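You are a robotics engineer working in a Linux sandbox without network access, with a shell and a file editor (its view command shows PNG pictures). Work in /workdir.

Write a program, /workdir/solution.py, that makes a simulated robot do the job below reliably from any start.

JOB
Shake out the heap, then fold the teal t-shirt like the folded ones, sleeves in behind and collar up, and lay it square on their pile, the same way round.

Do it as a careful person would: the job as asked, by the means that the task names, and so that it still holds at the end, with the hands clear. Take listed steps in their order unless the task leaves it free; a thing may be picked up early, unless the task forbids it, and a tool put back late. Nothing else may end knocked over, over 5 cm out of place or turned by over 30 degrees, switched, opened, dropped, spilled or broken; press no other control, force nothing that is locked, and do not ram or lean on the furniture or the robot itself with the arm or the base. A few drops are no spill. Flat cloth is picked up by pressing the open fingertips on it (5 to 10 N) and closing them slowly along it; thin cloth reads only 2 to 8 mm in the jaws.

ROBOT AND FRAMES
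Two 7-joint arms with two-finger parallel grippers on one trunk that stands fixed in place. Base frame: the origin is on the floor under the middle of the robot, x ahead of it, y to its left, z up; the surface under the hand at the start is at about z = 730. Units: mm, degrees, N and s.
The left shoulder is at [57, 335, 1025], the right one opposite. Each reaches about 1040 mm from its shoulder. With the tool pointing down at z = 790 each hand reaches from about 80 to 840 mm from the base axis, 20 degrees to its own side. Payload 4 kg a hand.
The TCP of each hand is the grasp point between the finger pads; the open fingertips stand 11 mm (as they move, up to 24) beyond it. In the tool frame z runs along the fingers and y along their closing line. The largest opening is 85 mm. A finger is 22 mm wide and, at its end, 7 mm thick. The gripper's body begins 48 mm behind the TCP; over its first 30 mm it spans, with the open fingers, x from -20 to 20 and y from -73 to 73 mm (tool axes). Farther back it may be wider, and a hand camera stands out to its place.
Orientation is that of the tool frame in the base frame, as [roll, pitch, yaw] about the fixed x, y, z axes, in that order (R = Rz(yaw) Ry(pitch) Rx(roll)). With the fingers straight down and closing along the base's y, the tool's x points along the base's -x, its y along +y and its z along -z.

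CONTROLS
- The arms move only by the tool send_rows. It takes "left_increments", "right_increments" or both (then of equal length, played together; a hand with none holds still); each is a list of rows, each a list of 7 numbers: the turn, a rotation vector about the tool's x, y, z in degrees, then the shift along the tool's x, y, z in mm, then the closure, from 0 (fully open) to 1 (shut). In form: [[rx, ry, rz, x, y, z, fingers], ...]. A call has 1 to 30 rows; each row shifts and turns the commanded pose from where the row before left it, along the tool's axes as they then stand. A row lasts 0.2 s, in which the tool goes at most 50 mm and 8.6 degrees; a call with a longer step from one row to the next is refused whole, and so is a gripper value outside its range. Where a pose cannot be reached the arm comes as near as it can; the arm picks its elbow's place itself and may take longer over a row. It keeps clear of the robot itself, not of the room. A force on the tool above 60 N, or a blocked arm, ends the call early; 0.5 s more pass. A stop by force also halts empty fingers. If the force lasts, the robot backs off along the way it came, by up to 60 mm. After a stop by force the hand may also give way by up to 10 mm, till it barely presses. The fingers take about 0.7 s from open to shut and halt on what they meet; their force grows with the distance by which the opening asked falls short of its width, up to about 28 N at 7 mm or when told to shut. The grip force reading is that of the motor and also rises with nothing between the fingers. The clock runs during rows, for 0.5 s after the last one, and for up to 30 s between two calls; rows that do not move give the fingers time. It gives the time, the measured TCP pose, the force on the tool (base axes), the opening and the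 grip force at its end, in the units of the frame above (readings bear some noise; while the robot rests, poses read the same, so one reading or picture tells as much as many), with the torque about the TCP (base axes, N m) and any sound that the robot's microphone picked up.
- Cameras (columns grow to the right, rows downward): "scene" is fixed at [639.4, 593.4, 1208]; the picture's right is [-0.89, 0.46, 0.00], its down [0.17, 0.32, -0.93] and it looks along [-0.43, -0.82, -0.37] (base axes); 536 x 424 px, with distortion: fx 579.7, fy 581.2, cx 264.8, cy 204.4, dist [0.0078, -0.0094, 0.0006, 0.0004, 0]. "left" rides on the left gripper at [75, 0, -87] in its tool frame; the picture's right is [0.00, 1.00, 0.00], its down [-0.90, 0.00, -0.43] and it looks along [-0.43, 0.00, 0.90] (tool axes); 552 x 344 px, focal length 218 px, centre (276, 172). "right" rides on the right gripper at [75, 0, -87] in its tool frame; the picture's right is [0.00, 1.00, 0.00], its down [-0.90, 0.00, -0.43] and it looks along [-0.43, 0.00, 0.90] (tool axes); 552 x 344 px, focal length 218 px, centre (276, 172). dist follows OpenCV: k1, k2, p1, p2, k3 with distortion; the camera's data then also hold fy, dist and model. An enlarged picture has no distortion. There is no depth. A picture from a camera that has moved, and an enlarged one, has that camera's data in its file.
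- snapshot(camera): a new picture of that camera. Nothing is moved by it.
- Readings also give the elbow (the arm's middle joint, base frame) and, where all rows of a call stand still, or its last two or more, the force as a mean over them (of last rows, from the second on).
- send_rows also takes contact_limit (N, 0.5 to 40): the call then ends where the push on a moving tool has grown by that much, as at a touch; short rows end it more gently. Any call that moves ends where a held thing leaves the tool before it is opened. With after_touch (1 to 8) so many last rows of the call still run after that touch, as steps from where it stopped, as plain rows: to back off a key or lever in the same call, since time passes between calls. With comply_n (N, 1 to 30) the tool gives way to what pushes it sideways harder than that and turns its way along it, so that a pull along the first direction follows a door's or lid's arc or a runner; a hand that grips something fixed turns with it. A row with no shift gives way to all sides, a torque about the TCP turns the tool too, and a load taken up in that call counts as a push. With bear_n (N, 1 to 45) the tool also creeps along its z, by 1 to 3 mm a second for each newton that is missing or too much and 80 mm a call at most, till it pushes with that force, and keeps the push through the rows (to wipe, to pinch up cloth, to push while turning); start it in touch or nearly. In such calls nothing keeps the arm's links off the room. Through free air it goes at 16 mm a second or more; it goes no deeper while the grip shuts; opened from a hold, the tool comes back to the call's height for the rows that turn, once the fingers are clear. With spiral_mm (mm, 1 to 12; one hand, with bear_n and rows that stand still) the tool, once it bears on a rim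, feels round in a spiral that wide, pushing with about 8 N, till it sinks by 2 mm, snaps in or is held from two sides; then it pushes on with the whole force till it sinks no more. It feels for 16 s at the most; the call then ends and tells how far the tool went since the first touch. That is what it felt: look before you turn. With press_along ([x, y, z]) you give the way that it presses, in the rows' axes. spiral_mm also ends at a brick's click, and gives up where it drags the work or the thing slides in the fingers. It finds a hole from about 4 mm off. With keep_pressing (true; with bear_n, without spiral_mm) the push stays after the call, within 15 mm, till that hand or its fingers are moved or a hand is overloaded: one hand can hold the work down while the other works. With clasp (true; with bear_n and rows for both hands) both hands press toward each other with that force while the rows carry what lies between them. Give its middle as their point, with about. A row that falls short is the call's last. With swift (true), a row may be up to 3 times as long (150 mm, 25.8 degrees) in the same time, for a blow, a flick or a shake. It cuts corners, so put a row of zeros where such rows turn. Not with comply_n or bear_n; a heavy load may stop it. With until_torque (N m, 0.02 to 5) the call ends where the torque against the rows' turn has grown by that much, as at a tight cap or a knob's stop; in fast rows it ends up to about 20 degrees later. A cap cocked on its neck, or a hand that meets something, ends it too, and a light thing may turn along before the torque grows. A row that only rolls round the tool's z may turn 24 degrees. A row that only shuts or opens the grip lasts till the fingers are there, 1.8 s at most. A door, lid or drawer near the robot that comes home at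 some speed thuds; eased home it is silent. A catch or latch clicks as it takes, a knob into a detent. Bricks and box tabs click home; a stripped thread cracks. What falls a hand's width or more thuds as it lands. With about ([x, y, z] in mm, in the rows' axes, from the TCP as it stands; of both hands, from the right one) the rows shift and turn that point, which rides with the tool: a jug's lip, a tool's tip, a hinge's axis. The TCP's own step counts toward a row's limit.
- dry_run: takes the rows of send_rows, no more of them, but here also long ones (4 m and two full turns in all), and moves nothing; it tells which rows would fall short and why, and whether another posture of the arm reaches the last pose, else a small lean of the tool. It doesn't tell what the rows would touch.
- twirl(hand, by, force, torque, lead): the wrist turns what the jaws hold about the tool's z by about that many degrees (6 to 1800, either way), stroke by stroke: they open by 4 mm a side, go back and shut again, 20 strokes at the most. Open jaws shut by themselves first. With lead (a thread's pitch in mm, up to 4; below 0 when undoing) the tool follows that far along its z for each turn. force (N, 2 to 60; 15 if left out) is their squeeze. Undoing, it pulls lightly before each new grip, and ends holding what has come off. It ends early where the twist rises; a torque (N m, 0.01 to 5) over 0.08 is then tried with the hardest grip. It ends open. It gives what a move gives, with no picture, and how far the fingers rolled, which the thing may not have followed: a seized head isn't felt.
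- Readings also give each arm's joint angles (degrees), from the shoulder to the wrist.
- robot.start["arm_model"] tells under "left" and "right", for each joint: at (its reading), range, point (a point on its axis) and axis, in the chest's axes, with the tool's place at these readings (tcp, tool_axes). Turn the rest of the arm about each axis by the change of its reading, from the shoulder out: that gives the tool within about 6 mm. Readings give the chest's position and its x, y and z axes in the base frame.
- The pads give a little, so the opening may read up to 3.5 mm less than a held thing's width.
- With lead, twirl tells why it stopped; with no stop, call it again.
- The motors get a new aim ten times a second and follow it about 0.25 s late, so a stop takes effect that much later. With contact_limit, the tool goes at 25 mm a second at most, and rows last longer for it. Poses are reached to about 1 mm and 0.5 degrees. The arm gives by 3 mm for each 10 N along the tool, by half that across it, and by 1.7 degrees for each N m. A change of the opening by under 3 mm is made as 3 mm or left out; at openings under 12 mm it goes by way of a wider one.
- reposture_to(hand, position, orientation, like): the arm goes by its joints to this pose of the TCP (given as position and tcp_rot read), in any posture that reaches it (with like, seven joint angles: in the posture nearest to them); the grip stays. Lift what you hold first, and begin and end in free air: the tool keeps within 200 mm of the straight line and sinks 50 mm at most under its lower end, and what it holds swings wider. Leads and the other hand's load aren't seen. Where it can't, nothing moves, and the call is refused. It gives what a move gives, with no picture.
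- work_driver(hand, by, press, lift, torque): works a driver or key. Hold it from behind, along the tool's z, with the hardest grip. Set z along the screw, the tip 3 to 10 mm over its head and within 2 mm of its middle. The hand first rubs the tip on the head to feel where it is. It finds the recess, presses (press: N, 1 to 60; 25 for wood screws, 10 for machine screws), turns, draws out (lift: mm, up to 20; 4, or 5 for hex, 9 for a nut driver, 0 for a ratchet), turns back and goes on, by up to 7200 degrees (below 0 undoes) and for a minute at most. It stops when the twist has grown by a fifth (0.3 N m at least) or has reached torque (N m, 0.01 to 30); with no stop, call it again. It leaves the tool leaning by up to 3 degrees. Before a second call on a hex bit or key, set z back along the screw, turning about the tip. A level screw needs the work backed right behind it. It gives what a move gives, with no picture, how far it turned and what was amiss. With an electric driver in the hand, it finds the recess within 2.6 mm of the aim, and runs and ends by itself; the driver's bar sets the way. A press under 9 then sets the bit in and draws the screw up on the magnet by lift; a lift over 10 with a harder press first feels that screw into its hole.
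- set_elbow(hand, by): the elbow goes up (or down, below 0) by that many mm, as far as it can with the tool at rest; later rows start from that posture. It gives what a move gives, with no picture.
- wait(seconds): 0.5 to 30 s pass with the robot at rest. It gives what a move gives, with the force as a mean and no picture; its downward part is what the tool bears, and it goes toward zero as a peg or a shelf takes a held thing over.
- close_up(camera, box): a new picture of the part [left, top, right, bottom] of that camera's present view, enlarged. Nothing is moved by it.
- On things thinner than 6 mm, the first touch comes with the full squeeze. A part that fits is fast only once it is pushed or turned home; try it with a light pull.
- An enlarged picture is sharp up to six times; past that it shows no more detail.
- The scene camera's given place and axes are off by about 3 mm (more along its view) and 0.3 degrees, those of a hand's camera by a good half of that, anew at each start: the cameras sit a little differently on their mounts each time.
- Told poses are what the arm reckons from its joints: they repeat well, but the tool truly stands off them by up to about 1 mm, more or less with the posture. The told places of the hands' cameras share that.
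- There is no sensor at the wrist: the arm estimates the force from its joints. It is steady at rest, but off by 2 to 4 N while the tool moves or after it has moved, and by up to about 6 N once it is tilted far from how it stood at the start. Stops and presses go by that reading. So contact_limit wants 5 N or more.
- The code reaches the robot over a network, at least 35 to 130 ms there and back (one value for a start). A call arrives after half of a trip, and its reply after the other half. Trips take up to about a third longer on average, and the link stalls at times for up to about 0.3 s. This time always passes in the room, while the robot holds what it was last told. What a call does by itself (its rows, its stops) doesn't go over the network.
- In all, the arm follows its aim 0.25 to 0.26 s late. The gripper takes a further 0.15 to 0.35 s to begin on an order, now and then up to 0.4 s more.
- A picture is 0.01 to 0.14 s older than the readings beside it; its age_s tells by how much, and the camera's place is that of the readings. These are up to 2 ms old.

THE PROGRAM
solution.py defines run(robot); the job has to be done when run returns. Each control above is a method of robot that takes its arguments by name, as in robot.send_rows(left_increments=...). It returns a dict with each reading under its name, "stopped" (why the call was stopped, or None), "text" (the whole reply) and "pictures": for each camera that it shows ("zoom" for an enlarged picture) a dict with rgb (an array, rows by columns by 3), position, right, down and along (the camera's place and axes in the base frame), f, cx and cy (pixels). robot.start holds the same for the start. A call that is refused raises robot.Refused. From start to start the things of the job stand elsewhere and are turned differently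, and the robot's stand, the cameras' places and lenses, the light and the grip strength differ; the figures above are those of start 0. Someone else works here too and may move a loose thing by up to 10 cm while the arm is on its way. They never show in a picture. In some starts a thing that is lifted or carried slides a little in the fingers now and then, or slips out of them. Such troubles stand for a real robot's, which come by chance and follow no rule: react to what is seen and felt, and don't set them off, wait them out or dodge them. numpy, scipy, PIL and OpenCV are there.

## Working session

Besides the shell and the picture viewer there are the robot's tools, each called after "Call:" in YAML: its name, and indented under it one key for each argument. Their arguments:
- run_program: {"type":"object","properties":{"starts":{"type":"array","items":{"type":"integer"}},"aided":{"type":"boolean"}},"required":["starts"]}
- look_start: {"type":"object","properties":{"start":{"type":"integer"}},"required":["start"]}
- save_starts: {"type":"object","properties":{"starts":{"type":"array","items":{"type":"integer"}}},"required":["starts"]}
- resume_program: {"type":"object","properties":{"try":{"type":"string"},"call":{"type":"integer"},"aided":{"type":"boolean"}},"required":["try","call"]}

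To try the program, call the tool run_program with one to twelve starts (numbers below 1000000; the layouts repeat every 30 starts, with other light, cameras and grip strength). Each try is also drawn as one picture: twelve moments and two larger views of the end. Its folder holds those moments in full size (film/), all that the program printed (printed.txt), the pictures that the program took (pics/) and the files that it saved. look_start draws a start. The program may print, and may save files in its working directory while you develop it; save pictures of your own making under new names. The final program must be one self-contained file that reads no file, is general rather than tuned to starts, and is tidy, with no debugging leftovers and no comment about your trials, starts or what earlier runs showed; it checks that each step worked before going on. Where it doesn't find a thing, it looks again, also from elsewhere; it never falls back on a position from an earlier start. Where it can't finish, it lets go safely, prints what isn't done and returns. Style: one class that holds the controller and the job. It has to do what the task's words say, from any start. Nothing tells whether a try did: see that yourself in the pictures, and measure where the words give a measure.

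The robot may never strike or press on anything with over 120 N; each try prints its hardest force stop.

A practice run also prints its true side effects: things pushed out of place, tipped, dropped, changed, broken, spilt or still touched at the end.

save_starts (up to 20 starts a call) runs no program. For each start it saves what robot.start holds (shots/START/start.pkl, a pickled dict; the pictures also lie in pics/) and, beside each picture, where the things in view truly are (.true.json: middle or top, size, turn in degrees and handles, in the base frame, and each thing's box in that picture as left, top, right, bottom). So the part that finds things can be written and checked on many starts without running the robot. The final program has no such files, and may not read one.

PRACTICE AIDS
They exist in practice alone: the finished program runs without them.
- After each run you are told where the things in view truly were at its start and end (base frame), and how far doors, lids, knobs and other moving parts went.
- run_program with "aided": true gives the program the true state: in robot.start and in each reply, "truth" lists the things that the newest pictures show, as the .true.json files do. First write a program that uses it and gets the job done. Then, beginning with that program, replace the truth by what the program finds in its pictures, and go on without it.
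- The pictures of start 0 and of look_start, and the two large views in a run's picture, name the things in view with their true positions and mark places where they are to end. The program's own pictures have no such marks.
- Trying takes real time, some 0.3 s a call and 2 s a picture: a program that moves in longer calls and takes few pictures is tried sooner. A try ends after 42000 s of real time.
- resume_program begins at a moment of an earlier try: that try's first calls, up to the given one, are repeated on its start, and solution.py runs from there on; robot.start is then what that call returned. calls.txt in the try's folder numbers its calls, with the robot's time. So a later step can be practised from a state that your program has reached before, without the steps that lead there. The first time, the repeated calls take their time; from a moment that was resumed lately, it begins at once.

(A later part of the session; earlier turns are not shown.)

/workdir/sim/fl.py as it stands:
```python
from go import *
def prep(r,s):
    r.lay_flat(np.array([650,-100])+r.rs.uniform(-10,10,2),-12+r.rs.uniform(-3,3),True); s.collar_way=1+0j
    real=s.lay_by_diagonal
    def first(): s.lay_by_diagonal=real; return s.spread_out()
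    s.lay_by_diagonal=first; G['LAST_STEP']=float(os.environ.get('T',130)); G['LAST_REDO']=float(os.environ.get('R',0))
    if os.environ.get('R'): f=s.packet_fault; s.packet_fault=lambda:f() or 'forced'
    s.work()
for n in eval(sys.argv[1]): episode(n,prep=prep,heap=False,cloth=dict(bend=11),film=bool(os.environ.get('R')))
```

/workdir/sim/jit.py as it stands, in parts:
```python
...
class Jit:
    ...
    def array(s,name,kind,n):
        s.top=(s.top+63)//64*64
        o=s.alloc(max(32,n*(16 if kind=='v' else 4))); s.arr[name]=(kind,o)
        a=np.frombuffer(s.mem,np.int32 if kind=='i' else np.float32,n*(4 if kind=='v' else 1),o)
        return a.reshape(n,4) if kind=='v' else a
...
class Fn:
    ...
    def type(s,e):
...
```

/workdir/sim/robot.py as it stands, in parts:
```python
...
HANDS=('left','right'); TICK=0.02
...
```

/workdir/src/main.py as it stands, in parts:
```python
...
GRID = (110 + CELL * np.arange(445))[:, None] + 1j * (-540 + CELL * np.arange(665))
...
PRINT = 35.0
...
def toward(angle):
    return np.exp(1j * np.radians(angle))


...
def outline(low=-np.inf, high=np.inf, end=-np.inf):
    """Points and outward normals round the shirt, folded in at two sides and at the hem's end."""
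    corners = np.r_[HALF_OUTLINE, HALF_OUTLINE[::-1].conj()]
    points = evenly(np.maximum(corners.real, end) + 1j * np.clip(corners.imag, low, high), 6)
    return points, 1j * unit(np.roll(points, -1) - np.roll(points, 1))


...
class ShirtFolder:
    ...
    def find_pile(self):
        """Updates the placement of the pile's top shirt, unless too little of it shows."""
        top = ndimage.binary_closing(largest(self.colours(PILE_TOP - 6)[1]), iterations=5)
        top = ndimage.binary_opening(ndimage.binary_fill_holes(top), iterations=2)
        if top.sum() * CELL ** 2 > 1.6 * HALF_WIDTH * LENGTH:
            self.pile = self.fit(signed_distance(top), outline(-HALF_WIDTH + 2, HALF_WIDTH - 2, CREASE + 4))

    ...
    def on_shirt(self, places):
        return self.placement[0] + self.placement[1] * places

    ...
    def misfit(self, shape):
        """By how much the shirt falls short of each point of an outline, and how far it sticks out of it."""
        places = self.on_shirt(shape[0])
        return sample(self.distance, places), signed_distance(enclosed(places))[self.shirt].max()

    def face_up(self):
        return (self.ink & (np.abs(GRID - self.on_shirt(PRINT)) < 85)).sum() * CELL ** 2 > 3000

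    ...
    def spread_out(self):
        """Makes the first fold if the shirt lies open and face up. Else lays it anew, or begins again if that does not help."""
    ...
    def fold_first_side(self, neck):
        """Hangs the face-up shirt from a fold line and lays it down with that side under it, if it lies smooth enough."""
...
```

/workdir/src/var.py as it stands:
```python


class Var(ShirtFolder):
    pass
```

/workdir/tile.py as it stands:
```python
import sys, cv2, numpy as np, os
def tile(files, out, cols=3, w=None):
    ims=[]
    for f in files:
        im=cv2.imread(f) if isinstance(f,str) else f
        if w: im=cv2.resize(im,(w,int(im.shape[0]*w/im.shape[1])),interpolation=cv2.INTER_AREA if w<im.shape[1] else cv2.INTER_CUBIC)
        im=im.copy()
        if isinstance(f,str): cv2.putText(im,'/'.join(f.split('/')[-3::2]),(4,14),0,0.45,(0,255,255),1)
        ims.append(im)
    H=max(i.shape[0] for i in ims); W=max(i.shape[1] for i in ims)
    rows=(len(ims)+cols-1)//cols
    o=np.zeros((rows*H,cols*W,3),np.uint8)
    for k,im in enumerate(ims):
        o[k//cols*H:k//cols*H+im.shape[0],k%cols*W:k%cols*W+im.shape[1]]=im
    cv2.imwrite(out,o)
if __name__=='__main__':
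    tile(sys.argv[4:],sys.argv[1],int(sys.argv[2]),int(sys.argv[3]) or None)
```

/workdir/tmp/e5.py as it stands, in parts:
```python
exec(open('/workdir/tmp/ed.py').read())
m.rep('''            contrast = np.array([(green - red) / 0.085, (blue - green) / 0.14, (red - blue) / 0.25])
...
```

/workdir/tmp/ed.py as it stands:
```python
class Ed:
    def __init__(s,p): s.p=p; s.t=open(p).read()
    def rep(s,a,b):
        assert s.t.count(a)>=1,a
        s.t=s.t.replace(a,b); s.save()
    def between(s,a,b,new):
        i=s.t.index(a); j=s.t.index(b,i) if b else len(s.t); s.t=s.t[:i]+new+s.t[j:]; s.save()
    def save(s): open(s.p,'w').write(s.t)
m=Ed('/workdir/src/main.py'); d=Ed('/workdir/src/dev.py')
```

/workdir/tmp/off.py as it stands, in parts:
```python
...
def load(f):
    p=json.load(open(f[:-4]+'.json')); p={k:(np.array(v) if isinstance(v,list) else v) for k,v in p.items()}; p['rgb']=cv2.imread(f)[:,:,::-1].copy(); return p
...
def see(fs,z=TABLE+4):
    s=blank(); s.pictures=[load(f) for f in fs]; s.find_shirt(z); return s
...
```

```bash
cd /workdir; sed -n 720,1200p src/main.py
```

```text
                     for back, rise, width in ((26, 30, max(span, last)), (0, 9, last))), speed=400)
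        self.release(-sweep * away)

    def pull_taut(self, longest):
        """Moves firm hands apart till the cloth between them pulls back. Gives spans at which it is taut and at ease."""
        self.send()
        (middle, line, span), z = self.held_line(), self.aim[RIGHT][2]
        if min(map(self.force, HANDS)) < FIRM:
            return span + 4, span
        self.settle()
        self.glide(self.pair(middle, line, longest, z), speed=50, ease=False)
        self.send(contact_limit=6)
        taut = self.held_line()[2]
        return max(taut - 10, span), max(taut - 35, span)

    def carry(self, middle, line, span, z):
        """Queues lifting the pair of hands and swinging them round to a pose."""
        start, (middle0, line0, span0) = dict(self.aim), self.held_line()
        stops = []
        for share in np.linspace(0, 1, 9)[1:]:
            across = share ** 1.5
            stop = self.pair(middle0 + across * (middle - middle0), line0 + across * (line - line0), span0 + share * (span - span0), z)
            for hand, pose in stop.items():
                pose[2] += (1 - share) * (start[hand][2] - z)
                pose[3] += (1 - share) * (start[hand][3] - line0 - self.twist[hand])
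            stops.append(stop)
        self.glide(*stops, speed=500)

    def take(self, grips, later, span, layered=()):
        """Pinches the shirt at two grips. Gives the span nearest to the wanted one that suits them."""
        self.pinch(grips, line_of(grips[RIGHT][0], grips[LEFT][0]), [(middle, line, span) for middle, line in later], layered)
        return np.clip(span, *(self.held_line()[2] + np.array([-40, 70]))) - 4

    def lay_by(self, grips, end, line, drop, span, sweep, fold=False):
        """Takes the shirt at two grips and lays it down anew. For a fold it is held by both layers and drawn taut."""
        middle = end + span / 2 * toward(line)
        span = self.take(grips, [(middle + along * np.sign(600 - end.real), line) for along in (0, drop)], span, [LEFT] * fold)
        held = self.held_line()[2]
        self.hang_and_lay(end, line, drop, held + 11 if fold else span, fold and held + 55, sweep)

    def clear_of_pile(self, end, line, span):
        """Moves the right hand's last place to the right till the left hand ends beside the pile."""
        ends = end - 10j * np.arange(16)
        return ends[np.argmax(np.r_[self.off_pile(ends + span * toward(line))[:-1] > 50, True])]

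    def tips(self, corner):
        """The two tips of the cloth that stand for a corner of the fitted outline and its mirror image."""
        cloth, tips = GRID[self.shirt], []
        for place in (corner, corner.conjugate()):
            offsets = cloth - self.on_shirt(place)
            tips.append(cloth[np.argmax(dot(offsets, self.placement[1] * unit(place + 80)) - 0.3 * np.abs(offsets))])
        return tips

    def turns_face_up(self, right, left):
        """Whether the shirt, held at these places and laid down toward the robot, comes to lie face up."""
        face_up = self.lays[-1:] == ["shoulders"] or self.face_up()
        return face_up == (dot(self.on_shirt(-60) - right, -1j * (left - right)) > 0)

    def shows_print(self, middle, line, top):
        """Whether the scene camera sees the print on the shirt that hangs below this line."""
        self.send()
        picture = self.robot.snapshot(camera="scene")["pictures"]["scene"]
        along, down = np.meshgrid(np.arange(-200, 200, 4), np.arange(40, 400, 4))
        rgb = cv2.remap(np.float32(picture["rgb"]), pixels_of(picture, middle + along * toward(line), top - down), None, cv2.INTER_LINEAR)
        area = ((rgb[..., 0] > 2 * rgb[..., 2]) & (rgb[..., 0] > 50)).sum() * 4 ** 2
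        return area > 1200

    def lay_by_shoulders(self, shoulders):
        """Hangs the shirt from its shoulders, sees where its front is and lays it down with that up."""
        grips = self.two_grips(*sorted(shoulders, key=np.imag))
        if not grips:
            return False
        near, middle, far, top = 250 - 110j, 490 - 110j, 870 - 110j, TABLE + 596
        sight = heading(flat(self.robot.start["pictures"]["scene"]["position"]) - middle)
        line = sight + (38 if sight < 90 else -38)
        span = self.take(grips, [(middle, line), (near, 90), (far, 90)], abs(grips[LEFT][0] - grips[RIGHT][0]) + 12)
        self.carry(middle, line, span, top)
        front_is_far = self.shows_print(middle, line, top) == (line > sight)
        self.hang_and_lay((near if front_is_far else far) - 0.5j * span, 90, 580, span)
        self.collar_way = -1 + 0j if front_is_far else 1 + 0j
        self.lays.append("shoulders")
        return True

    def loose_corners(self):
        """The likely corners of the hem after a lay by the diagonal: the one that hung down, and the held end nearer to it."""
        cloth = GRID[self.shirt]
        apex, *ends = (cloth[np.argmax(dot(cloth, toward(DIAGONAL + turn)))] for turn in (-90, 0, 180))
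        return apex, min(ends, key=lambda end: abs(end - apex))

    def lay_by_hem(self, corners):
        """Hangs the shirt from the corners of its hem and lays it down in the direction that brings it face up."""
        right, left = sorted(corners, key=np.imag)
        grips = self.two_grips(right, left, 90, inset=5)
        drop = np.abs(((GRID[self.shirt] - right) / unit(left - right)).imag).max()
        if not grips or abs(left - right) < 240 or drop < 420:
            return False
        if not self.collar_way or self.turns_face_up(right, left):
            self.lay_by(grips, self.clear_of_pile(232 - 215j, 78, 440), 78, 660, 412, 20)
            self.collar_way = toward(-12)
        else:
            self.lay_by(grips, 925 - 250j, 97, 650, 412, 20)
            self.collar_way = toward(187)
        self.lays.append("hem")
        return True

    def check_ends(self):
        """Swaps the ends taken for collar and hem in the last lay if the print shows near the wrong one."""
        along = dot(GRID, self.collar_way)
        middle = (along[self.shirt].min() + along[self.shirt].max()) / 2
        if self.lays and self.ink.sum() * CELL ** 2 > 3000 and along[self.ink].mean() < middle - 40:
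            self.collar_way *= -1
            self.lays[-1] = "shoulders" if self.lays[-1] == "hem" else "hem"

    def spread_out(self):
        """Makes the first fold if the shirt lies open and face up. Else lays it anew, or begins again if that does not help."""
        self.undone = "the shirt does not lie open and smooth"
        self.check_ends()
        collar, shape = self.find_collar(), outline()
        self.placement = self.fit(self.distance, shape, self.collar_way)
        gaps, beyond = self.misfit(shape)
        body_open = (np.abs(gaps[shape[0].real < -30]) < 25).mean() > 0.6 and beyond < 90
        neck, shoulders = self.on_shirt(COLLAR.real), self.on_shirt(np.array([SLEEVE_TOP, SLEEVE_TOP.conjugate()]))
        if body_open:
            self.collar_way = self.placement[1]
            collar_shows = collar and abs(collar[0].mean() - neck) < 45
            top_open = collar_shows or np.abs(gaps[shape[0].real > 240]).max() < 30
            if top_open and self.face_up() and self.fold_first_side(collar[0].mean() if collar_shows else neck):
                return self.fold_second_side
        if not body_open or collar and sample(self.distance, shoulders).max() > 45:
            shoulders = collar[1] if collar else self.find_top_edge()
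        if len(self.lays) < (8 if self.face_up() else 5) and self.lay_anew(shoulders, body_open):
            return self.spread_out
        return self.lay_by_diagonal()

    def lay_anew(self, shoulders, body_open):
        """Lays the shirt by the end that shows best, but not twice running by the hem. Tells whether it could."""
        hem_due = self.lays[-1:] != ["hem"]
        hem = self.tips(HEM) if self.collar_way else self.loose_corners()
        return (hem_due and body_open and self.lay_by_hem(hem)
                or shoulders is not None and self.lay_by_shoulders(shoulders)
                or hem_due and self.lay_by_hem(hem)
                or self.collar_way and self.lay_by_shoulders(self.tips(SLEEVE_TOP)))

    # ------------------------------------------------------------------ folding

    def fold_grips(self, width):
        """Grips at both ends of a fold line, the right hand's at the shoulder."""
        ends = [self.on_shirt(along + 1j * (width + np.sign(width) * TAPER * along)) for along in (275, HEM.real - 30)]
        grips = self.two_grips(*ends, inset=5, track=self.placement[1])
        return grips and {**grips, LEFT: (grips[LEFT][0] + 9 * self.placement[1], grips[LEFT][1])}

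    def fold_first_side(self, neck):
        """Hangs the face-up shirt from a fold line and lays it down with that side under it, if it lies smooth enough."""
        along = np.arange(HEM.real + 50, HEM.real + 170, 15)
        widths = [np.median(self.edge_at(side, along)) for side in (1, -1)]
        hem = self.on_shirt(HEM.real + 0.5j * (widths[0] - widths[1]))
        if abs(sum(widths) - 2 * HEM.imag - 8) > 26:
            return False
        axis = unit(neck - hem)
        self.placement = (neck - COLLAR.real * axis, axis)
        grips = self.fold_grips(-FIRST_FOLD)
        length = abs(grips[LEFT][0] - grips[RIGHT][0]) if grips else 0
        if not 582 < length < 666:
            return False
        self.undone = "the sides are not folded in"
        self.lay_by(grips, 450 - 400j, 90, FIRST_FOLD + CUFF.imag, length, 30, fold=True)
        return True

    def square_up(self, middle, slant):
        """Puts the placement's middle line at this distance from where it was, and at this slant."""
        self.placement = (self.on_shirt(1j * middle), self.placement[1] * unit(1 + 1j * slant))

    def neck_offset(self):
        """How far the collar's middle lies to the side of the placement's middle line, or None if no collar shows."""
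        collar, (origin, axis) = self.find_collar(), self.placement
        return ((collar[0].mean() - origin) / axis).imag if collar else None

    def fold_second_side(self):
        """Lifts the far fold line till the side beyond it hangs, and lays it back with that side under it."""
        edge = FIRST_FOLD + FOLD_BULGE
        self.placement = self.fit(self.distance, outline(-edge), -1j)
        width, slant, stray = self.straight_edge(-1)
        self.square_up(edge - width, slant)
        grips = self.fold_grips(SECOND_FOLD)
        if stray > 20 or abs(width - edge) > 18 or abs(self.neck_offset() or 0) > 25 or not self.face_up() or not grips:
            return self.lay_by_diagonal()
        line, inward = line_of(grips[RIGHT][0], grips[LEFT][0]), -1j * self.placement[1]
        self.pinch(grips, line, [(self.on_shirt(-60 - 90j), line, 600)], [LEFT])
        middle, line, span = self.held_line()
        self.glide(*(self.pair(middle + shift * inward + gain / 2 * toward(line), line, span + gain, TABLE + rise)
                     for shift, rise, gain in ((30, 25, 0), (225, 230, 15))), speed=350)
        taut, eased = self.pull_taut(span + 55)
        self.glide(*(self.pair(middle + shift * inward + 8 * toward(line), line, width, TABLE + rise)
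                     for shift, rise, width in ((35, 30, taut), (12, 8, eased))), speed=300)
        self.release(-30 * inward)
        return self.lay_on_pile

    def way_to_pile(self, middle, line):
        """Poses (x, y, z, line) of the pair of hands: back over the hem, so that it rolls under, and round onto the pile."""
        axis, (origin, way) = self.placement[1], self.pile
        keys = [(middle + place * axis, line, TABLE + rise) for place, rise in ((245, 108), (-185 + 20j, 118))]
        keys += [(origin + way * (COLLAR.real - UPPER_HALF + 21 + place), heading(way) + 90 + turn, PILE_TOP + rise) for place, turn, rise in RUN_IN]
        keys = np.array([(place.real, place.imag, z, turned) for place, turned, z in keys])
        walked = np.r_[0, np.cumsum(np.linalg.norm(np.diff(keys[:, :3], axis=0), axis=1))]
        return PchipInterpolator(walked, keys)(np.linspace(0, walked[-1], 25))

    def lay_on_pile(self):
        """Lifts the strip at its crease, so that it doubles, and draws it onto the pile with the collar trailing."""
        self.placement = self.fit(self.distance, outline(-FIRST_FOLD - FOLD_BULGE, SECOND_FOLD), -1j)
        widths, slants, strays = zip(*(self.straight_edge(side) for side in (1, -1)))
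        self.square_up((widths[0] - widths[1]) / 2, np.mean(slants))
        if max(strays) > 18 or abs(sum(widths) - FIRST_FOLD - SECOND_FOLD - 2 * FOLD_BULGE) > 22 or not self.face_up():
            return self.lay_by_diagonal()
        self.undone = "the shirt does not lie square on the pile"
        axis, middle = self.placement[1], self.on_shirt(self.cloth(self.placement).real.max() - UPPER_HALF)
        line, span = heading(axis) + 90 + CREASE_SLANT, sum(widths) - 82
        path = self.way_to_pile(middle, line)
        grips = {hand: (middle + SIDE[hand] * span / 2 * toward(line), line) for hand in HANDS}
        self.pinch(grips, line, [(flat(key), key[3], span) for key in path[::6]], HANDS)
        span = self.held_line()[2] + 10
        self.glide(*(self.pair(middle + along * axis, line, span, TABLE + rise) for along, rise in ((17, 25), (122, 78), (245, 108))), speed=300)
        self.glide(*(self.pair(flat(key), key[3], span, key[2]) for key in path), speed=400)
        self.release(-30 * self.pile[1])
        return self.check_pile

    def packet_fault(self):
        """What is wrong with the folded shirt as it lies on the pile, or None."""
        self.find_shirt(PILE_TOP + 14)
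        self.placement = self.pile
        cloth, neck = self.cloth(self.pile), self.neck_offset()
        edges = np.array([self.edge_at(side, np.arange(CREASE + 30, 220, 10)) for side in (1, -1)])
        usual, widest = np.percentile(edges, 70, axis=1), np.array([cloth.imag.max(), -cloth.imag.min()])
        errors = np.r_[edges.min(axis=1) - HALF_WIDTH, widest - HALF_WIDTH, cloth.real.min() - CREASE, cloth.real.max() - COLLAR.real]
        bare = ndimage.binary_opening(self.colours(PILE_TOP - 6)[1] & (self.distance > 25), iterations=2)
        if not self.face_up() or neck is None or abs(neck - (usual[0] - usual[1]) / 2) > 25:
            return "the collar does not show in the middle on top"
        if np.abs(errors).max() > 23 or bare.any():
            return "the shirt does not lie square on the pile"
        if (widest - usual).max() > 15:
            return "a part of the shirt sticks out"
        return None

    def check_pile(self):
        """Looks straight down on the pile. Begins anew if the shirt does not lie neatly on it and there is time left."""
        middle = self.pile[0] + self.pile[1] * (CREASE + LENGTH / 2)
        self.look([LEFT], middle - 80 * unit(self.outward(LEFT, middle)) - LOOKOUTS[LEFT][0])
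        self.undone = self.packet_fault()
        return self.lay_by_diagonal if self.undone and self.state["clock"] < LAST_REDO else None

    # ------------------------------------------------------------------ the job

    def work(self):
        """Takes step after step, each from a fresh look. One that fails is tried again, and then the work begins anew."""
        step, trouble = self.lay_by_diagonal, ""
        while step and self.mishaps < 8 and self.state["clock"] < LAST_STEP:
            try:
                self.survey()
                step, self.mishaps, trouble = step(), 0, ""
                self.send()
            except self.troubles as error:
                trouble, self.mishaps = f" ({error})", self.mishaps + 1
                self.put_down()
                if self.mishaps > 2:
                    step = self.lay_by_diagonal
        if self.undone:
            print(f"Not done: {self.undone}{trouble}.")


def run(robot):
    ShirtFolder(robot).work()
```

```bash
cd /workdir; cat tmp/dec.py; cat sim/go.py | head -60; nproc; (cd sim; timeout 200 python3 fl.py "[0,3]" 2>&1 | tail -12)
```

```text
from off import *
import pickle,sys
S=pickle.load(open('states.pkl','rb')); ims=[]; sel=eval(sys.argv[1])
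WAY={'D':0j,'Sn':-1+0j,'Sf':1+0j,'Hn':toward(-12),'Hf':toward(187)}
for i,(name,tag,fs,t) in enumerate(S):
    if not sel(i,name,tag): continue
    s=see(fs); s.find_pile(); 
    if s.pile is None: s.pile=(530+460j,1+0j)
    k='D' if tag[0]=='D' else tag; s.collar_way=WAY[k]; s.lays=[] if k=='D' else ['shoulders' if k[0]=='S' else 'hem']; act=[]
    s.lay_by=lambda grips,end,*a,fold=False:act.append(('F' if fold else 'Hn' if end.real<600 else 'Hf',grips))
    class Stop(Exception): pass
    def take(grips,*a): act.append(('S',grips)); raise Stop
    s.take=take; s.lay_by_diagonal=lambda:act.append(('D',{})); s.aim={h:np.array([0,0,0,0,0,0,85.]) for h in HANDS}
    s.robot=type('R',(),{'start':{'pictures':{'scene':{'position':[639,593,1208]}}}})
    try: s.spread_out()
    except Stop: pass
    if len(sys.argv)>2 and act[0][0][0] not in sys.argv[2]: continue
    im=top(s); im=np.clip(255*(im/255.)**.8,0,255).astype('u1')
    for p,col in zip(t['own_corners']+[t['neck']],[(0,0,255)]*2+[(255,80,0)]*2+[(0,255,255)]): cv2.circle(im,tuple(int(v) for v in cell(complex(*p[:2]))[::-1]),3,col,-1)
    for g in act[0][1].values(): mark(im,g[0],(255,255,255),9); mark(im,g[0],(0,0,0),10)
    im=cv2.resize(im[::-1,::-1][20:420,175:650],None,fx=.65,fy=.65,interpolation=cv2.INTER_AREA); cv2.putText(im,f'{i} {name} {tag} > {act[0][0]}',(3,14),0,.45,(0,0,255),1); ims.append(im)
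print(len(ims)); tile(ims,'a.png',6)
import sys, os, shutil, time, traceback
os.environ['OMP_NUM_THREADS']=os.environ['OPENBLAS_NUM_THREADS']='1'
from robot import *
cv2.setNumThreads(1)
G={}; exec(compile(open('/workdir/src/main.py').read(),'/workdir/src/main.py','exec'),G); exec(compile(open('/workdir/src/var.py').read(),'var','exec'),G); exec(compile(open('/workdir/src/dev.py').read(),'dev','exec'),G)
def episode(n,film=False,prep=None,top=1,**kw):
    d=f'/workdir/tmp/sim/{n}'; shutil.rmtree(d,ignore_errors=True); os.makedirs(d); G['Dev'].folder=d
    r=Robot(n,out=film or None,**kw); s=G[os.environ.get('CLS','Dev')](r); t=time.time(); note=r.note; r.note=lambda m:(s.log('   ##',m),r.warn.append(m))
    def few(f):
        def call(*a):
            keep,r.layers=r.layers,top
            try: return f(*a)
            finally: r.layers=keep
        return call
    s.lay_by_diagonal=few(s.lay_by_diagonal); s.lay_by_shoulders=few(s.lay_by_shoulders)
    try: (prep or (lambda r,s:s.work()))(r,s)
    except Exception: traceback.print_exc()
    if not os.environ.get('Q'): print(n,r.judge(),f'{time.time()-t:.0f}s',[w[:60] for w in r.warn][:6],flush=True)
    if film: r.save_film(d+'/film.png')
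    return r,s
if __name__=='__main__':
    for n in eval(sys.argv[1]): episode(n,**eval(sys.argv[2] if len(sys.argv)>2 else '{}'))
2
0 {'ok': False, 'edges': [-22.0, 5.0, -3.0, 30.0], 'neck': [139.0, 2.0], 'up': 0.95, 'top': 1.0, 'wob': 24, 'zmax': 827, 't': 129, 'awake': 25, 'calls': 32} 15s []
3 {'ok': False, 'edges': [-16.0, 8.0, -5.0, 25.0], 'neck': [144.0, -4.0], 'up': 0.96, 'top': 1.0, 'wob': 18, 'zmax': 815, 't': 129, 'awake': 25, 'calls': 32} 15s ['SELF left upper right fore 6 at [217. 540. 809.] [221. 341. ']
```

```bash
cd /workdir/sim; (CLS=Real timeout 560 python3 go.py "[3]" > /tmp/smoke.txt 2>&1 &); cd /workdir/tmp; cat > dec2.py <<'E'
from off import *
import pickle,sys
S=pickle.load(open('states.pkl','rb'))
WAY={'D':0j,'Sn':-1+0j,'Sf':1+0j,'Hn':toward(-12),'Hf':toward(187)}
for i,(name,tag,fs,t) in enumerate(S):
    if tag[0]=='D' or i<int(sys.argv[1]): continue
    s=see(fs); s.find_pile(); 
    if s.pile is None: s.pile=(530+460j,1+0j)
    k='D' if tag[0]=='D' else tag; s.collar_way=WAY[k]; s.lays=[] if k=='D' else ['shoulders' if k[0]=='S' else 'hem']; act=[]
    s.lay_by=lambda grips,end,*a,fold=False:act.append(('F' if fold else 'Hn' if end.real<600 else 'Hf',grips))
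    class Stop(Exception): pass
    def take(grips,*a): act.append(('S',grips)); raise Stop
    s.take=take; s.lay_by_diagonal=lambda:act.append(('D',{})); s.aim={h:np.array([0,0,0,0,0,0,85.]) for h in HANDS}
    s.robot=type('R',(),{'start':{'pictures':{'scene':{'position':[639,593,1208]}}}})
    try: s.spread_out()
    except Stop: pass
    if act[0][0]=='F':
        ink=s.ink&(np.abs(GRID-s.on_shirt(PRINT))<130); p=(GRID[ink]-s.placement[0])/s.placement[1]
        gaps,beyond=s.misfit(outline()); sh=outline()[0]
        print(i,name,tag,'ink',ink.sum()*4,'c',np.round(p.mean()),'rng',np.round([p.imag.min(),p.imag.max()]),'beyond',round(beyond),'gap R/L mid',[round(gaps[(sh.real>-30)&(sh.real<60)&(sd*sh.imag>0)&(np.abs(sh.imag)<240)].max()) for sd in (1,-1)],'top',[round(gaps[(sh.real>200)&(sd*sh.imag>0)].max()) for sd in (1,-1)],'cuff',[round(gaps[(sd*sh.imag>280)].max()) for sd in (1,-1)],flush=True)
E
timeout 560 python3 dec2.py 110; cat /tmp/smoke.txt
```

```text
118 013:25 Hf ink 12288 c (35+1j) rng [-64.  67.] beyond 21 gap R/L mid [-8, -2] top [1, -2] cuff [38, 86]
121 013:26 Hn ink 11396 c (49-8j) rng [-72.  59.] beyond 31 gap R/L mid [2, 2] top [-1, 0] cuff [43, 69]
124 013:27 Sf ink 11828 c (52+0j) rng [-65.  67.] beyond 34 gap R/L mid [-3, -2] top [1, -1] cuff [78, 51]
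132 013:29 Hn ink 11960 c (51+6j) rng [-58.  70.] beyond 30 gap R/L mid [-6, 4] top [1, -3] cuff [47, 87]
135 013:3 Hn ink 12796 c (42-2j) rng [-67.  65.] beyond 27 gap R/L mid [-2, -1] top [1, 1] cuff [62, 63]
138 013:5 Hf ink 12388 c (46+6j) rng [-59.  73.] beyond 35 gap R/L mid [-8, 1] top [4, -6] cuff [67, 68]
141 014:60 Hf ink 12328 c (44-3j) rng [-67.  61.] beyond 29 gap R/L mid [-4, -2] top [12, -6] cuff [47, 62]
143 014:60 Hf ink 12528 c (56-9j) rng [-74.  57.] beyond 44 gap R/L mid [2, -8] top [3, 0] cuff [63, 53]
147 014:61 Hn ink 11620 c (56+22j) rng [-42.  88.] beyond 27 gap R/L mid [-8, 20] top [0, 0] cuff [53, 95]
157 014:67 Hn ink 12616 c (42-4j) rng [-70.  63.] beyond 30 gap R/L mid [-4, -5] top [0, 1] cuff [62, 72]
160 014:68 Hn ink 11724 c (51-1j) rng [-64.  62.] beyond 30 gap R/L mid [-2, -7] top [1, -1] cuff [57, 69]
163 014:71 Hf ink 10688 c (68+2j) rng [-58.  64.] beyond 44 gap R/L mid [5, 4] top [5, -1] cuff [64, 62]
171 014:80 Hn ink 11904 c (46+15j) rng [-50.  83.] beyond 39 gap R/L mid [-9, 5] top [4, 1] cuff [51, 85]
181 015:100 Hn ink 12852 c (40-0j) rng [-67.  67.] beyond 33 gap R/L mid [-6, -2] top [3, 1] cuff [67, 72]
184 015:103 Hn ink 11820 c (61+9j) rng [-53.  73.] beyond 33 gap R/L mid [4, 5] top [5, 3] cuff [58, 94]
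199 015:104 Hn ink 12340 c (48+3j) rng [-62.  68.] beyond 28 gap R/L mid [-2, 10] top [-2, -1] cuff [45, 59]
211 015:108 Hf ink 12708 c (36-7j) rng [-73.  61.] beyond 27 gap R/L mid [2, 9] top [15, 8] cuff [45, 115]
213 015:108 Hf ink 12232 c (35+8j) rng [-55.  73.] beyond 28 gap R/L mid [-4, 5] top [-2, -1] cuff [68, 91]
217 015:108 Sn ink 10636 c (44+6j) rng [-58.  66.] beyond 25 gap R/L mid [2, 39] top [5, 34] cuff [26, 159]
220 015:112 Hn ink 12032 c (39-18j) rng [-81.  46.] beyond 27 gap R/L mid [13, 10] top [2, -3] cuff [67, 84]
223 015:115 Hf ink 12352 c (35-3j) rng [-67.  62.] beyond 28 gap R/L mid [-5, 0] top [0, 0] cuff [65, 63]
226 015:116 Hn ink 12648 c (40-1j) rng [-65.  65.] beyond 32 gap R/L mid [-8, -5] top [0, 2] cuff [69, 72]
230 015:117 Hf ink 12268 c (38+0j) rng [-64.  66.] beyond 26 gap R/L mid [-8, 1] top [2, -3] cuff [73, 64]
233 015:90 Hf ink 11776 c (35+9j) rng [-55.  75.] beyond 27 gap R/L mid [-2, 0] top [2, 0] cuff [60, 65]
236 015:93 Hn ink 12372 c (47-3j) rng [-69.  63.] beyond 26 gap R/L mid [-6, -4] top [1, 1] cuff [45, 51]
242 015:95 Hn ink 11900 c (40+5j) rng [-59.  69.] beyond 28 gap R/L mid [-3, 3] top [2, -2] cuff [67, 82]
```

```bash
cd /workdir/tmp; python3 dec.py "lambda i,n,t: t[0]=='S' and i>60"; cat /tmp/smoke.txt
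```

```text
54
```

View /workdir/tmp/a.png

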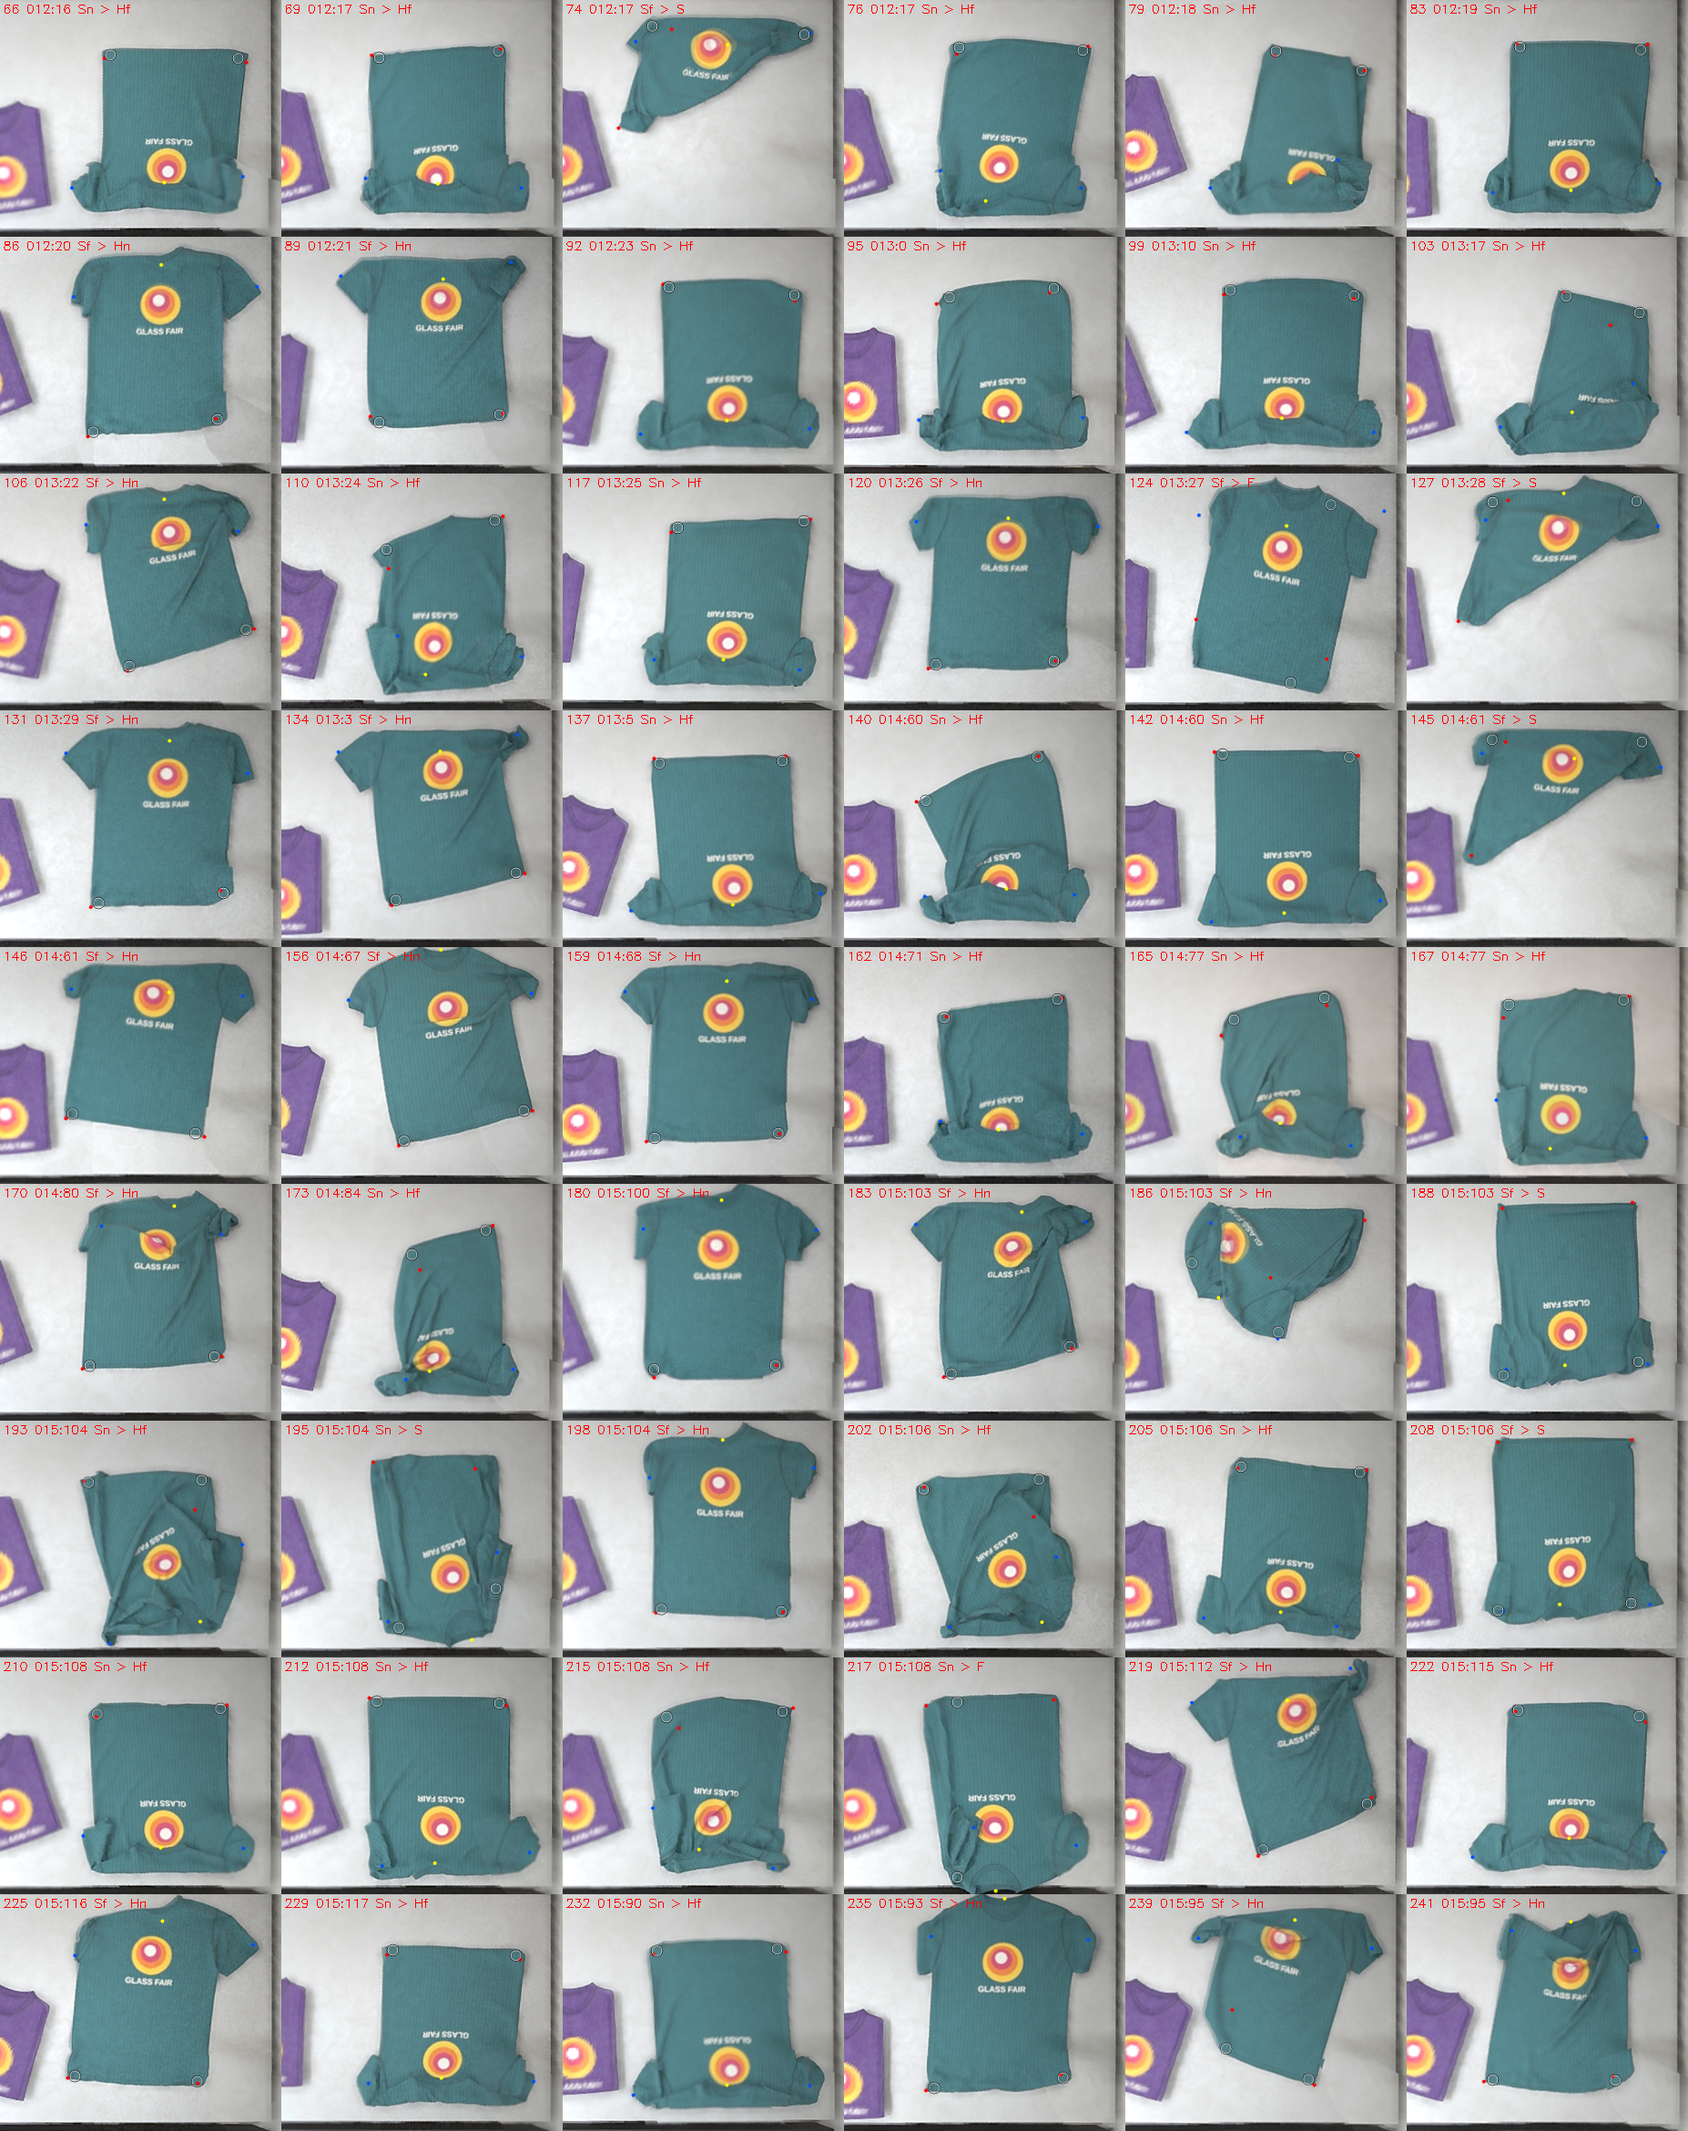

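```bash
cd /workdir; python3 - <<'E'
exec(open('/workdir/tmp/ed.py').read())
m.rep('''            if top_open and self.face_up() and self.fold_first_side(''','''            sleeves_show = gaps.max() < 135
            if top_open and sleeves_show and self.face_up() and self.fold_first_side(''')
E
grep -n "sleeves_show" src/main.py; sleep 150; cat /tmp/smoke.txt; tail -30 tmp/sim/3/log.txt 2>/dev/null | cut -c1-160
```

```text
846:            sleeves_show = gaps.max() < 135
847:            if top_open and sleeves_show and self.face_up() and self.fold_first_side(collar[0].mean() if collar_shows else neck):
[  206 c 387.4] >> hang_and_lay ((232-215j), 78, 660, (298), False, 20)
[  214 c 396.1] sent 37 | l 276,89,899 e0,-0,0 F2,1,0 w40.0 g0 q60,14,14,122,-5,45,-33 el-11,-11,1 | r 212,-213,899 e-0,0,0 F2,0,0 w40.0 g0 q39,-1,2,140,0,43,-4
[  215 c 402.0] went left | l 410,330,1340 e0,-0,0 F1,-1,0 w40.0 g0 q4,-6,4,62,0,99,1 el-0,3,-1 | r 212,-213,899 e-0,0,0 F-1,0,1 w40.0 g0 q39,-1,2,140,0,43,-47 
[  215 c 408.0] went right | l 410,330,1340 e0,-0,0 F-1,0,-0 w40.0 g0 q4,-6,4,62,0,99,1 el-0,3,-1 | r 412,-81,1340 e0,-0,0 F2,-0,-1 w40.0 g0 q39,5,5,50,-1,99,-1
[  215 c 409.0] sent 2 | l 410,330,1340 e-0,0,-0 F-1,-0,0 w85.0 g0 q4,-6,4,62,0,99,1 el-0,3,-1 | r 412,-81,1340 e-0,0,-0 F2,-0,0 w85.0 g0 q39,5,5,50,-1,99,-18 e
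[  216 c 409.0] >> spread_out 
[  216 c 409.0]    collar None
[  216 c 409.0]    misfit (531+96j) 18 within12 0.20 within25 0.26 max 333 beyond 21 up False
[  216 c 409.0] >> lay_by_shoulders ([(678+68j), (712-110j)],)
[  216 c 409.0] >> pinch ({'left': ((668+48j), (100)), 'right': ((688-104j), (100))}, (97), [((490-110j), (80), (165)), ((250-110j), 90, (165)), ((870-110j), 90
[  216 c 415.4] went right | l 410,330,1340 e-0,0,-0 F-1,1,0 w85.0 g0 q4,-6,4,62,0,99,1 el-0,3,-1 | r 688,-104,910 e0,0,0 F0,-1,-1 w85.0 g0 q23,57,10,39,-9,84,-
[  216 c 421.3] went left | l 666,56,908 e0,-0,-0 F2,0,-3 w85.0 g0 q12,48,-7,62,-16,61,69 el7,20,2 | r 688,-104,910 e0,0,0 F-0,2,0 w85.0 g0 q23,57,10,39,-9,84,-
[  216 c 422.8] sent 4 | l 666,56,761 e0,0,-0 F-1,3,0 w40.0 g0 q12,59,-8,69,-17,44,75 el10,28,1 | r 688,-104,763 e0,0,0 F-0,1,0 w40.0 g0 q23,65,10,50,-10,66,-94
[  217 c 425.4] sent 10 bear_n | l 667,54,755 e1,-3,-6 F-2,2,7 w5.5 g20 q12,59,-8,69,-17,44,75 el10,28,1 | r 688,-103,757 e0,0,-6 F-2,1,7 w5.5 g20 q23,65,10,50,
[  220 c 427.6] sent 8 | l 498,-18,1346 e0,-0,-0 F1,0,-1 w5.5 g20 q21,24,-11,30,-17,98,59 el6,15,2 | r 468,-193,1348 e0,-0,0 F3,1,0 w5.5 g20 q29,8,15,45,-4,105,
[  220 c 427.6] >> hang_and_lay ((870-190j), 90, 580, (161))
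[  225 c 434.4] sent 30 | l 858,-17,908 e-0,-0,-0 F2,-1,3 w40.0 g0 q25,66,7,29,-9,52,66 el-2,-6,10 | r 861,-194,905 e0,0,0 F-1,-0,-0 w40.0 g0 q14,65,21,29,-22,6
[  226 c 440.4] went left | l 410,330,1340 e0,-0,0 F0,2,-0 w40.0 g0 q4,-6,4,62,0,99,1 el-0,3,-1 | r 861,-194,905 e0,0,0 F0,-0,-1 w40.0 g0 q14,65,21,29,-22,66,-9
[  226 c 446.3] went right | l 410,330,1340 e0,-0,0 F1,-1,0 w40.0 g0 q4,-6,4,62,0,99,1 el-0,3,-1 | r 412,-81,1340 e0,-0,0 F3,-1,0 w40.0 g0 q39,5,5,50,-1,99,-18 
[  226 c 447.4] sent 2 | l 410,330,1340 e-0,0,-0 F-1,-0,0 w85.0 g0 q4,-6,4,62,0,99,1 el-0,3,-1 | r 412,-81,1340 e-0,0,-0 F-2,1,-1 w85.0 g0 q39,5,5,50,-1,99,-18 
[  227 c 447.4] >> spread_out 
[  227 c 447.4]    collar None
[  227 c 447.4]    misfit (723+20j) 11 within12 0.21 within25 0.25 max 345 beyond 28 up True
[  227 c 447.4] >> lay_by_hem ([(478+22j), (384-278j)],)
[  227 c 447.4] >> pinch ({'left': ((504+12j), (162)), 'right': ((394-254j), (162))}, (67), [((274-13j), 78, 412), ((934-13j), 78, 412)], [])
[  227 c 453.7] went right | l 410,330,1340 e-0,0,-0 F0,1,-1 w85.0 g0 q4,-6,4,62,0,99,1 el-0,3,-1 | r 394,-254,910 e0,0,0 F0,0,-0 w85.0 g0 q16,15,4,117,-2,48,-2
[  227 c 459.6] went left | l 504,12,910 e0,-0,0 F-0,0,1 w85.0 g0 q38,38,4,77,-3,65,-16 el-2,-5,3 | r 394,-254,910 e0,0,0 F1,0,-1 w85.0 g0 q16,15,4,117,-2,48,-2
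[  227 c 461.1] sent 4 | l 504,12,763 e0,-0,0 F3,0,-1 w40.0 g0 q37,50,3,85,-4,45,-15 el-1,-6,3 | r 394,-254,763 e0,0,0 F-3,-0,2 w40.0 g0 q14,35,2,126,-4,19,-26 
[  228 c 463.5] sent 9 bear_n | l 505,12,761 e0,-0,-2 F14,-4,11 w8.5 g20 q37,50,3,85,-4,45,-15 el-1,-6,3 | r 395,-254,757 e0,-0,-6 F-0,-0,7 w5.5 g20 q14,35,2,12
[  228 c 463.5] >> hang_and_lay ((232-215j), 78, 660, (353), False, 20)
```

```bash
cd /workdir; ls -la tmp/sim/3/ | head -5; grep -n ">> [a-z_]* $\|trouble\|Error" tmp/sim/3/log.txt | cut -c1-90 | tail -40; cat src/var.py; sleep 120; cat /tmp/smoke.txt
```

```text
total 6376
drwxr-xr-x  2 agent agent   4096 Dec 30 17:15 .
drwxr-xr-x 32 agent agent   4096 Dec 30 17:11 ..
-rw-r--r--  1 agent agent 363005 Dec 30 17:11 dbg_01.png
-rw-r--r--  1 agent agent 305118 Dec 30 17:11 dbg_02.png
5:[    1 c  11.9] >> lay_by_diagonal 
52:[   89 c 134.9] >> spread_out 
56:[   89 c 134.9] >> lay_by_diagonal 
103:[  168 c 257.4] >> spread_out 
119:[  181 c 295.5] >> spread_out 
135:[  193 c 333.6] >> spread_out 
149:[  204 c 371.2] >> spread_out 
163:[  216 c 409.0] >> spread_out 
178:[  227 c 447.4] >> spread_out 
192:[  239 c 485.4] >> spread_out 
196:[  239 c 485.4] >> lay_by_diagonal 


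class Var(ShirtFolder):
    pass
```

```bash
cd /workdir; cat /tmp/smoke.txt; pgrep -af go.py; grep -n "sleeves_show" src/main.py; grep -n ">> [a-z_]* $\|trouble\|Error" tmp/sim/3/log.txt | cut -c1-90 | tail -12; ls runs | tail -3
```

```text
846:            sleeves_show = gaps.max() < 135
847:            if top_open and sleeves_show and self.face_up() and self.fold_first_side(collar[0].mean() if collar_shows else neck):
243:[  307 c 608.2] >> spread_out 
257:[  321 c 646.4] >> spread_out 
274:[  342 c 685.1] >> spread_out 
279:[  342 c 685.1] >> lay_by_diagonal 
326:[  428 c 807.9] >> spread_out 
346:[  442 c 848.5] >> spread_out 
362:[  456 c 888.7] >> spread_out 
378:[  469 c 926.8] >> spread_out 
395:[  480 c 965.3] >> spread_out 
412:[  492 c1003.4] >> spread_out 
428:[  502 c1042.6] >> spread_out 
431:[  503 c1042.6] >> lay_by_diagonal 
015_start90
015_start93
015_start95
```

```bash
cd /workdir; cp src/main.py solution.py; cp src/main.py tmp/main_v9.py; python3 -c "import ast;ast.parse(open('solution.py').read());print('ok')"; python3 -m pyflakes solution.py 2>&1 | head; (cd sim; timeout 200 python3 fl.py "[5]" 2>&1 | tail -3)
```

```text
ok
python3.13: No module named pyflakes
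5 {'ok': True, 'edges': [-15.0, 3.0, -16.0, 3.0], 'neck': [135.0, -18.0], 'up': 0.93, 'top': 1.0, 'wob': 19, 'zmax': 822, 't': 129, 'awake': 24, 'calls': 32} 16s []
```

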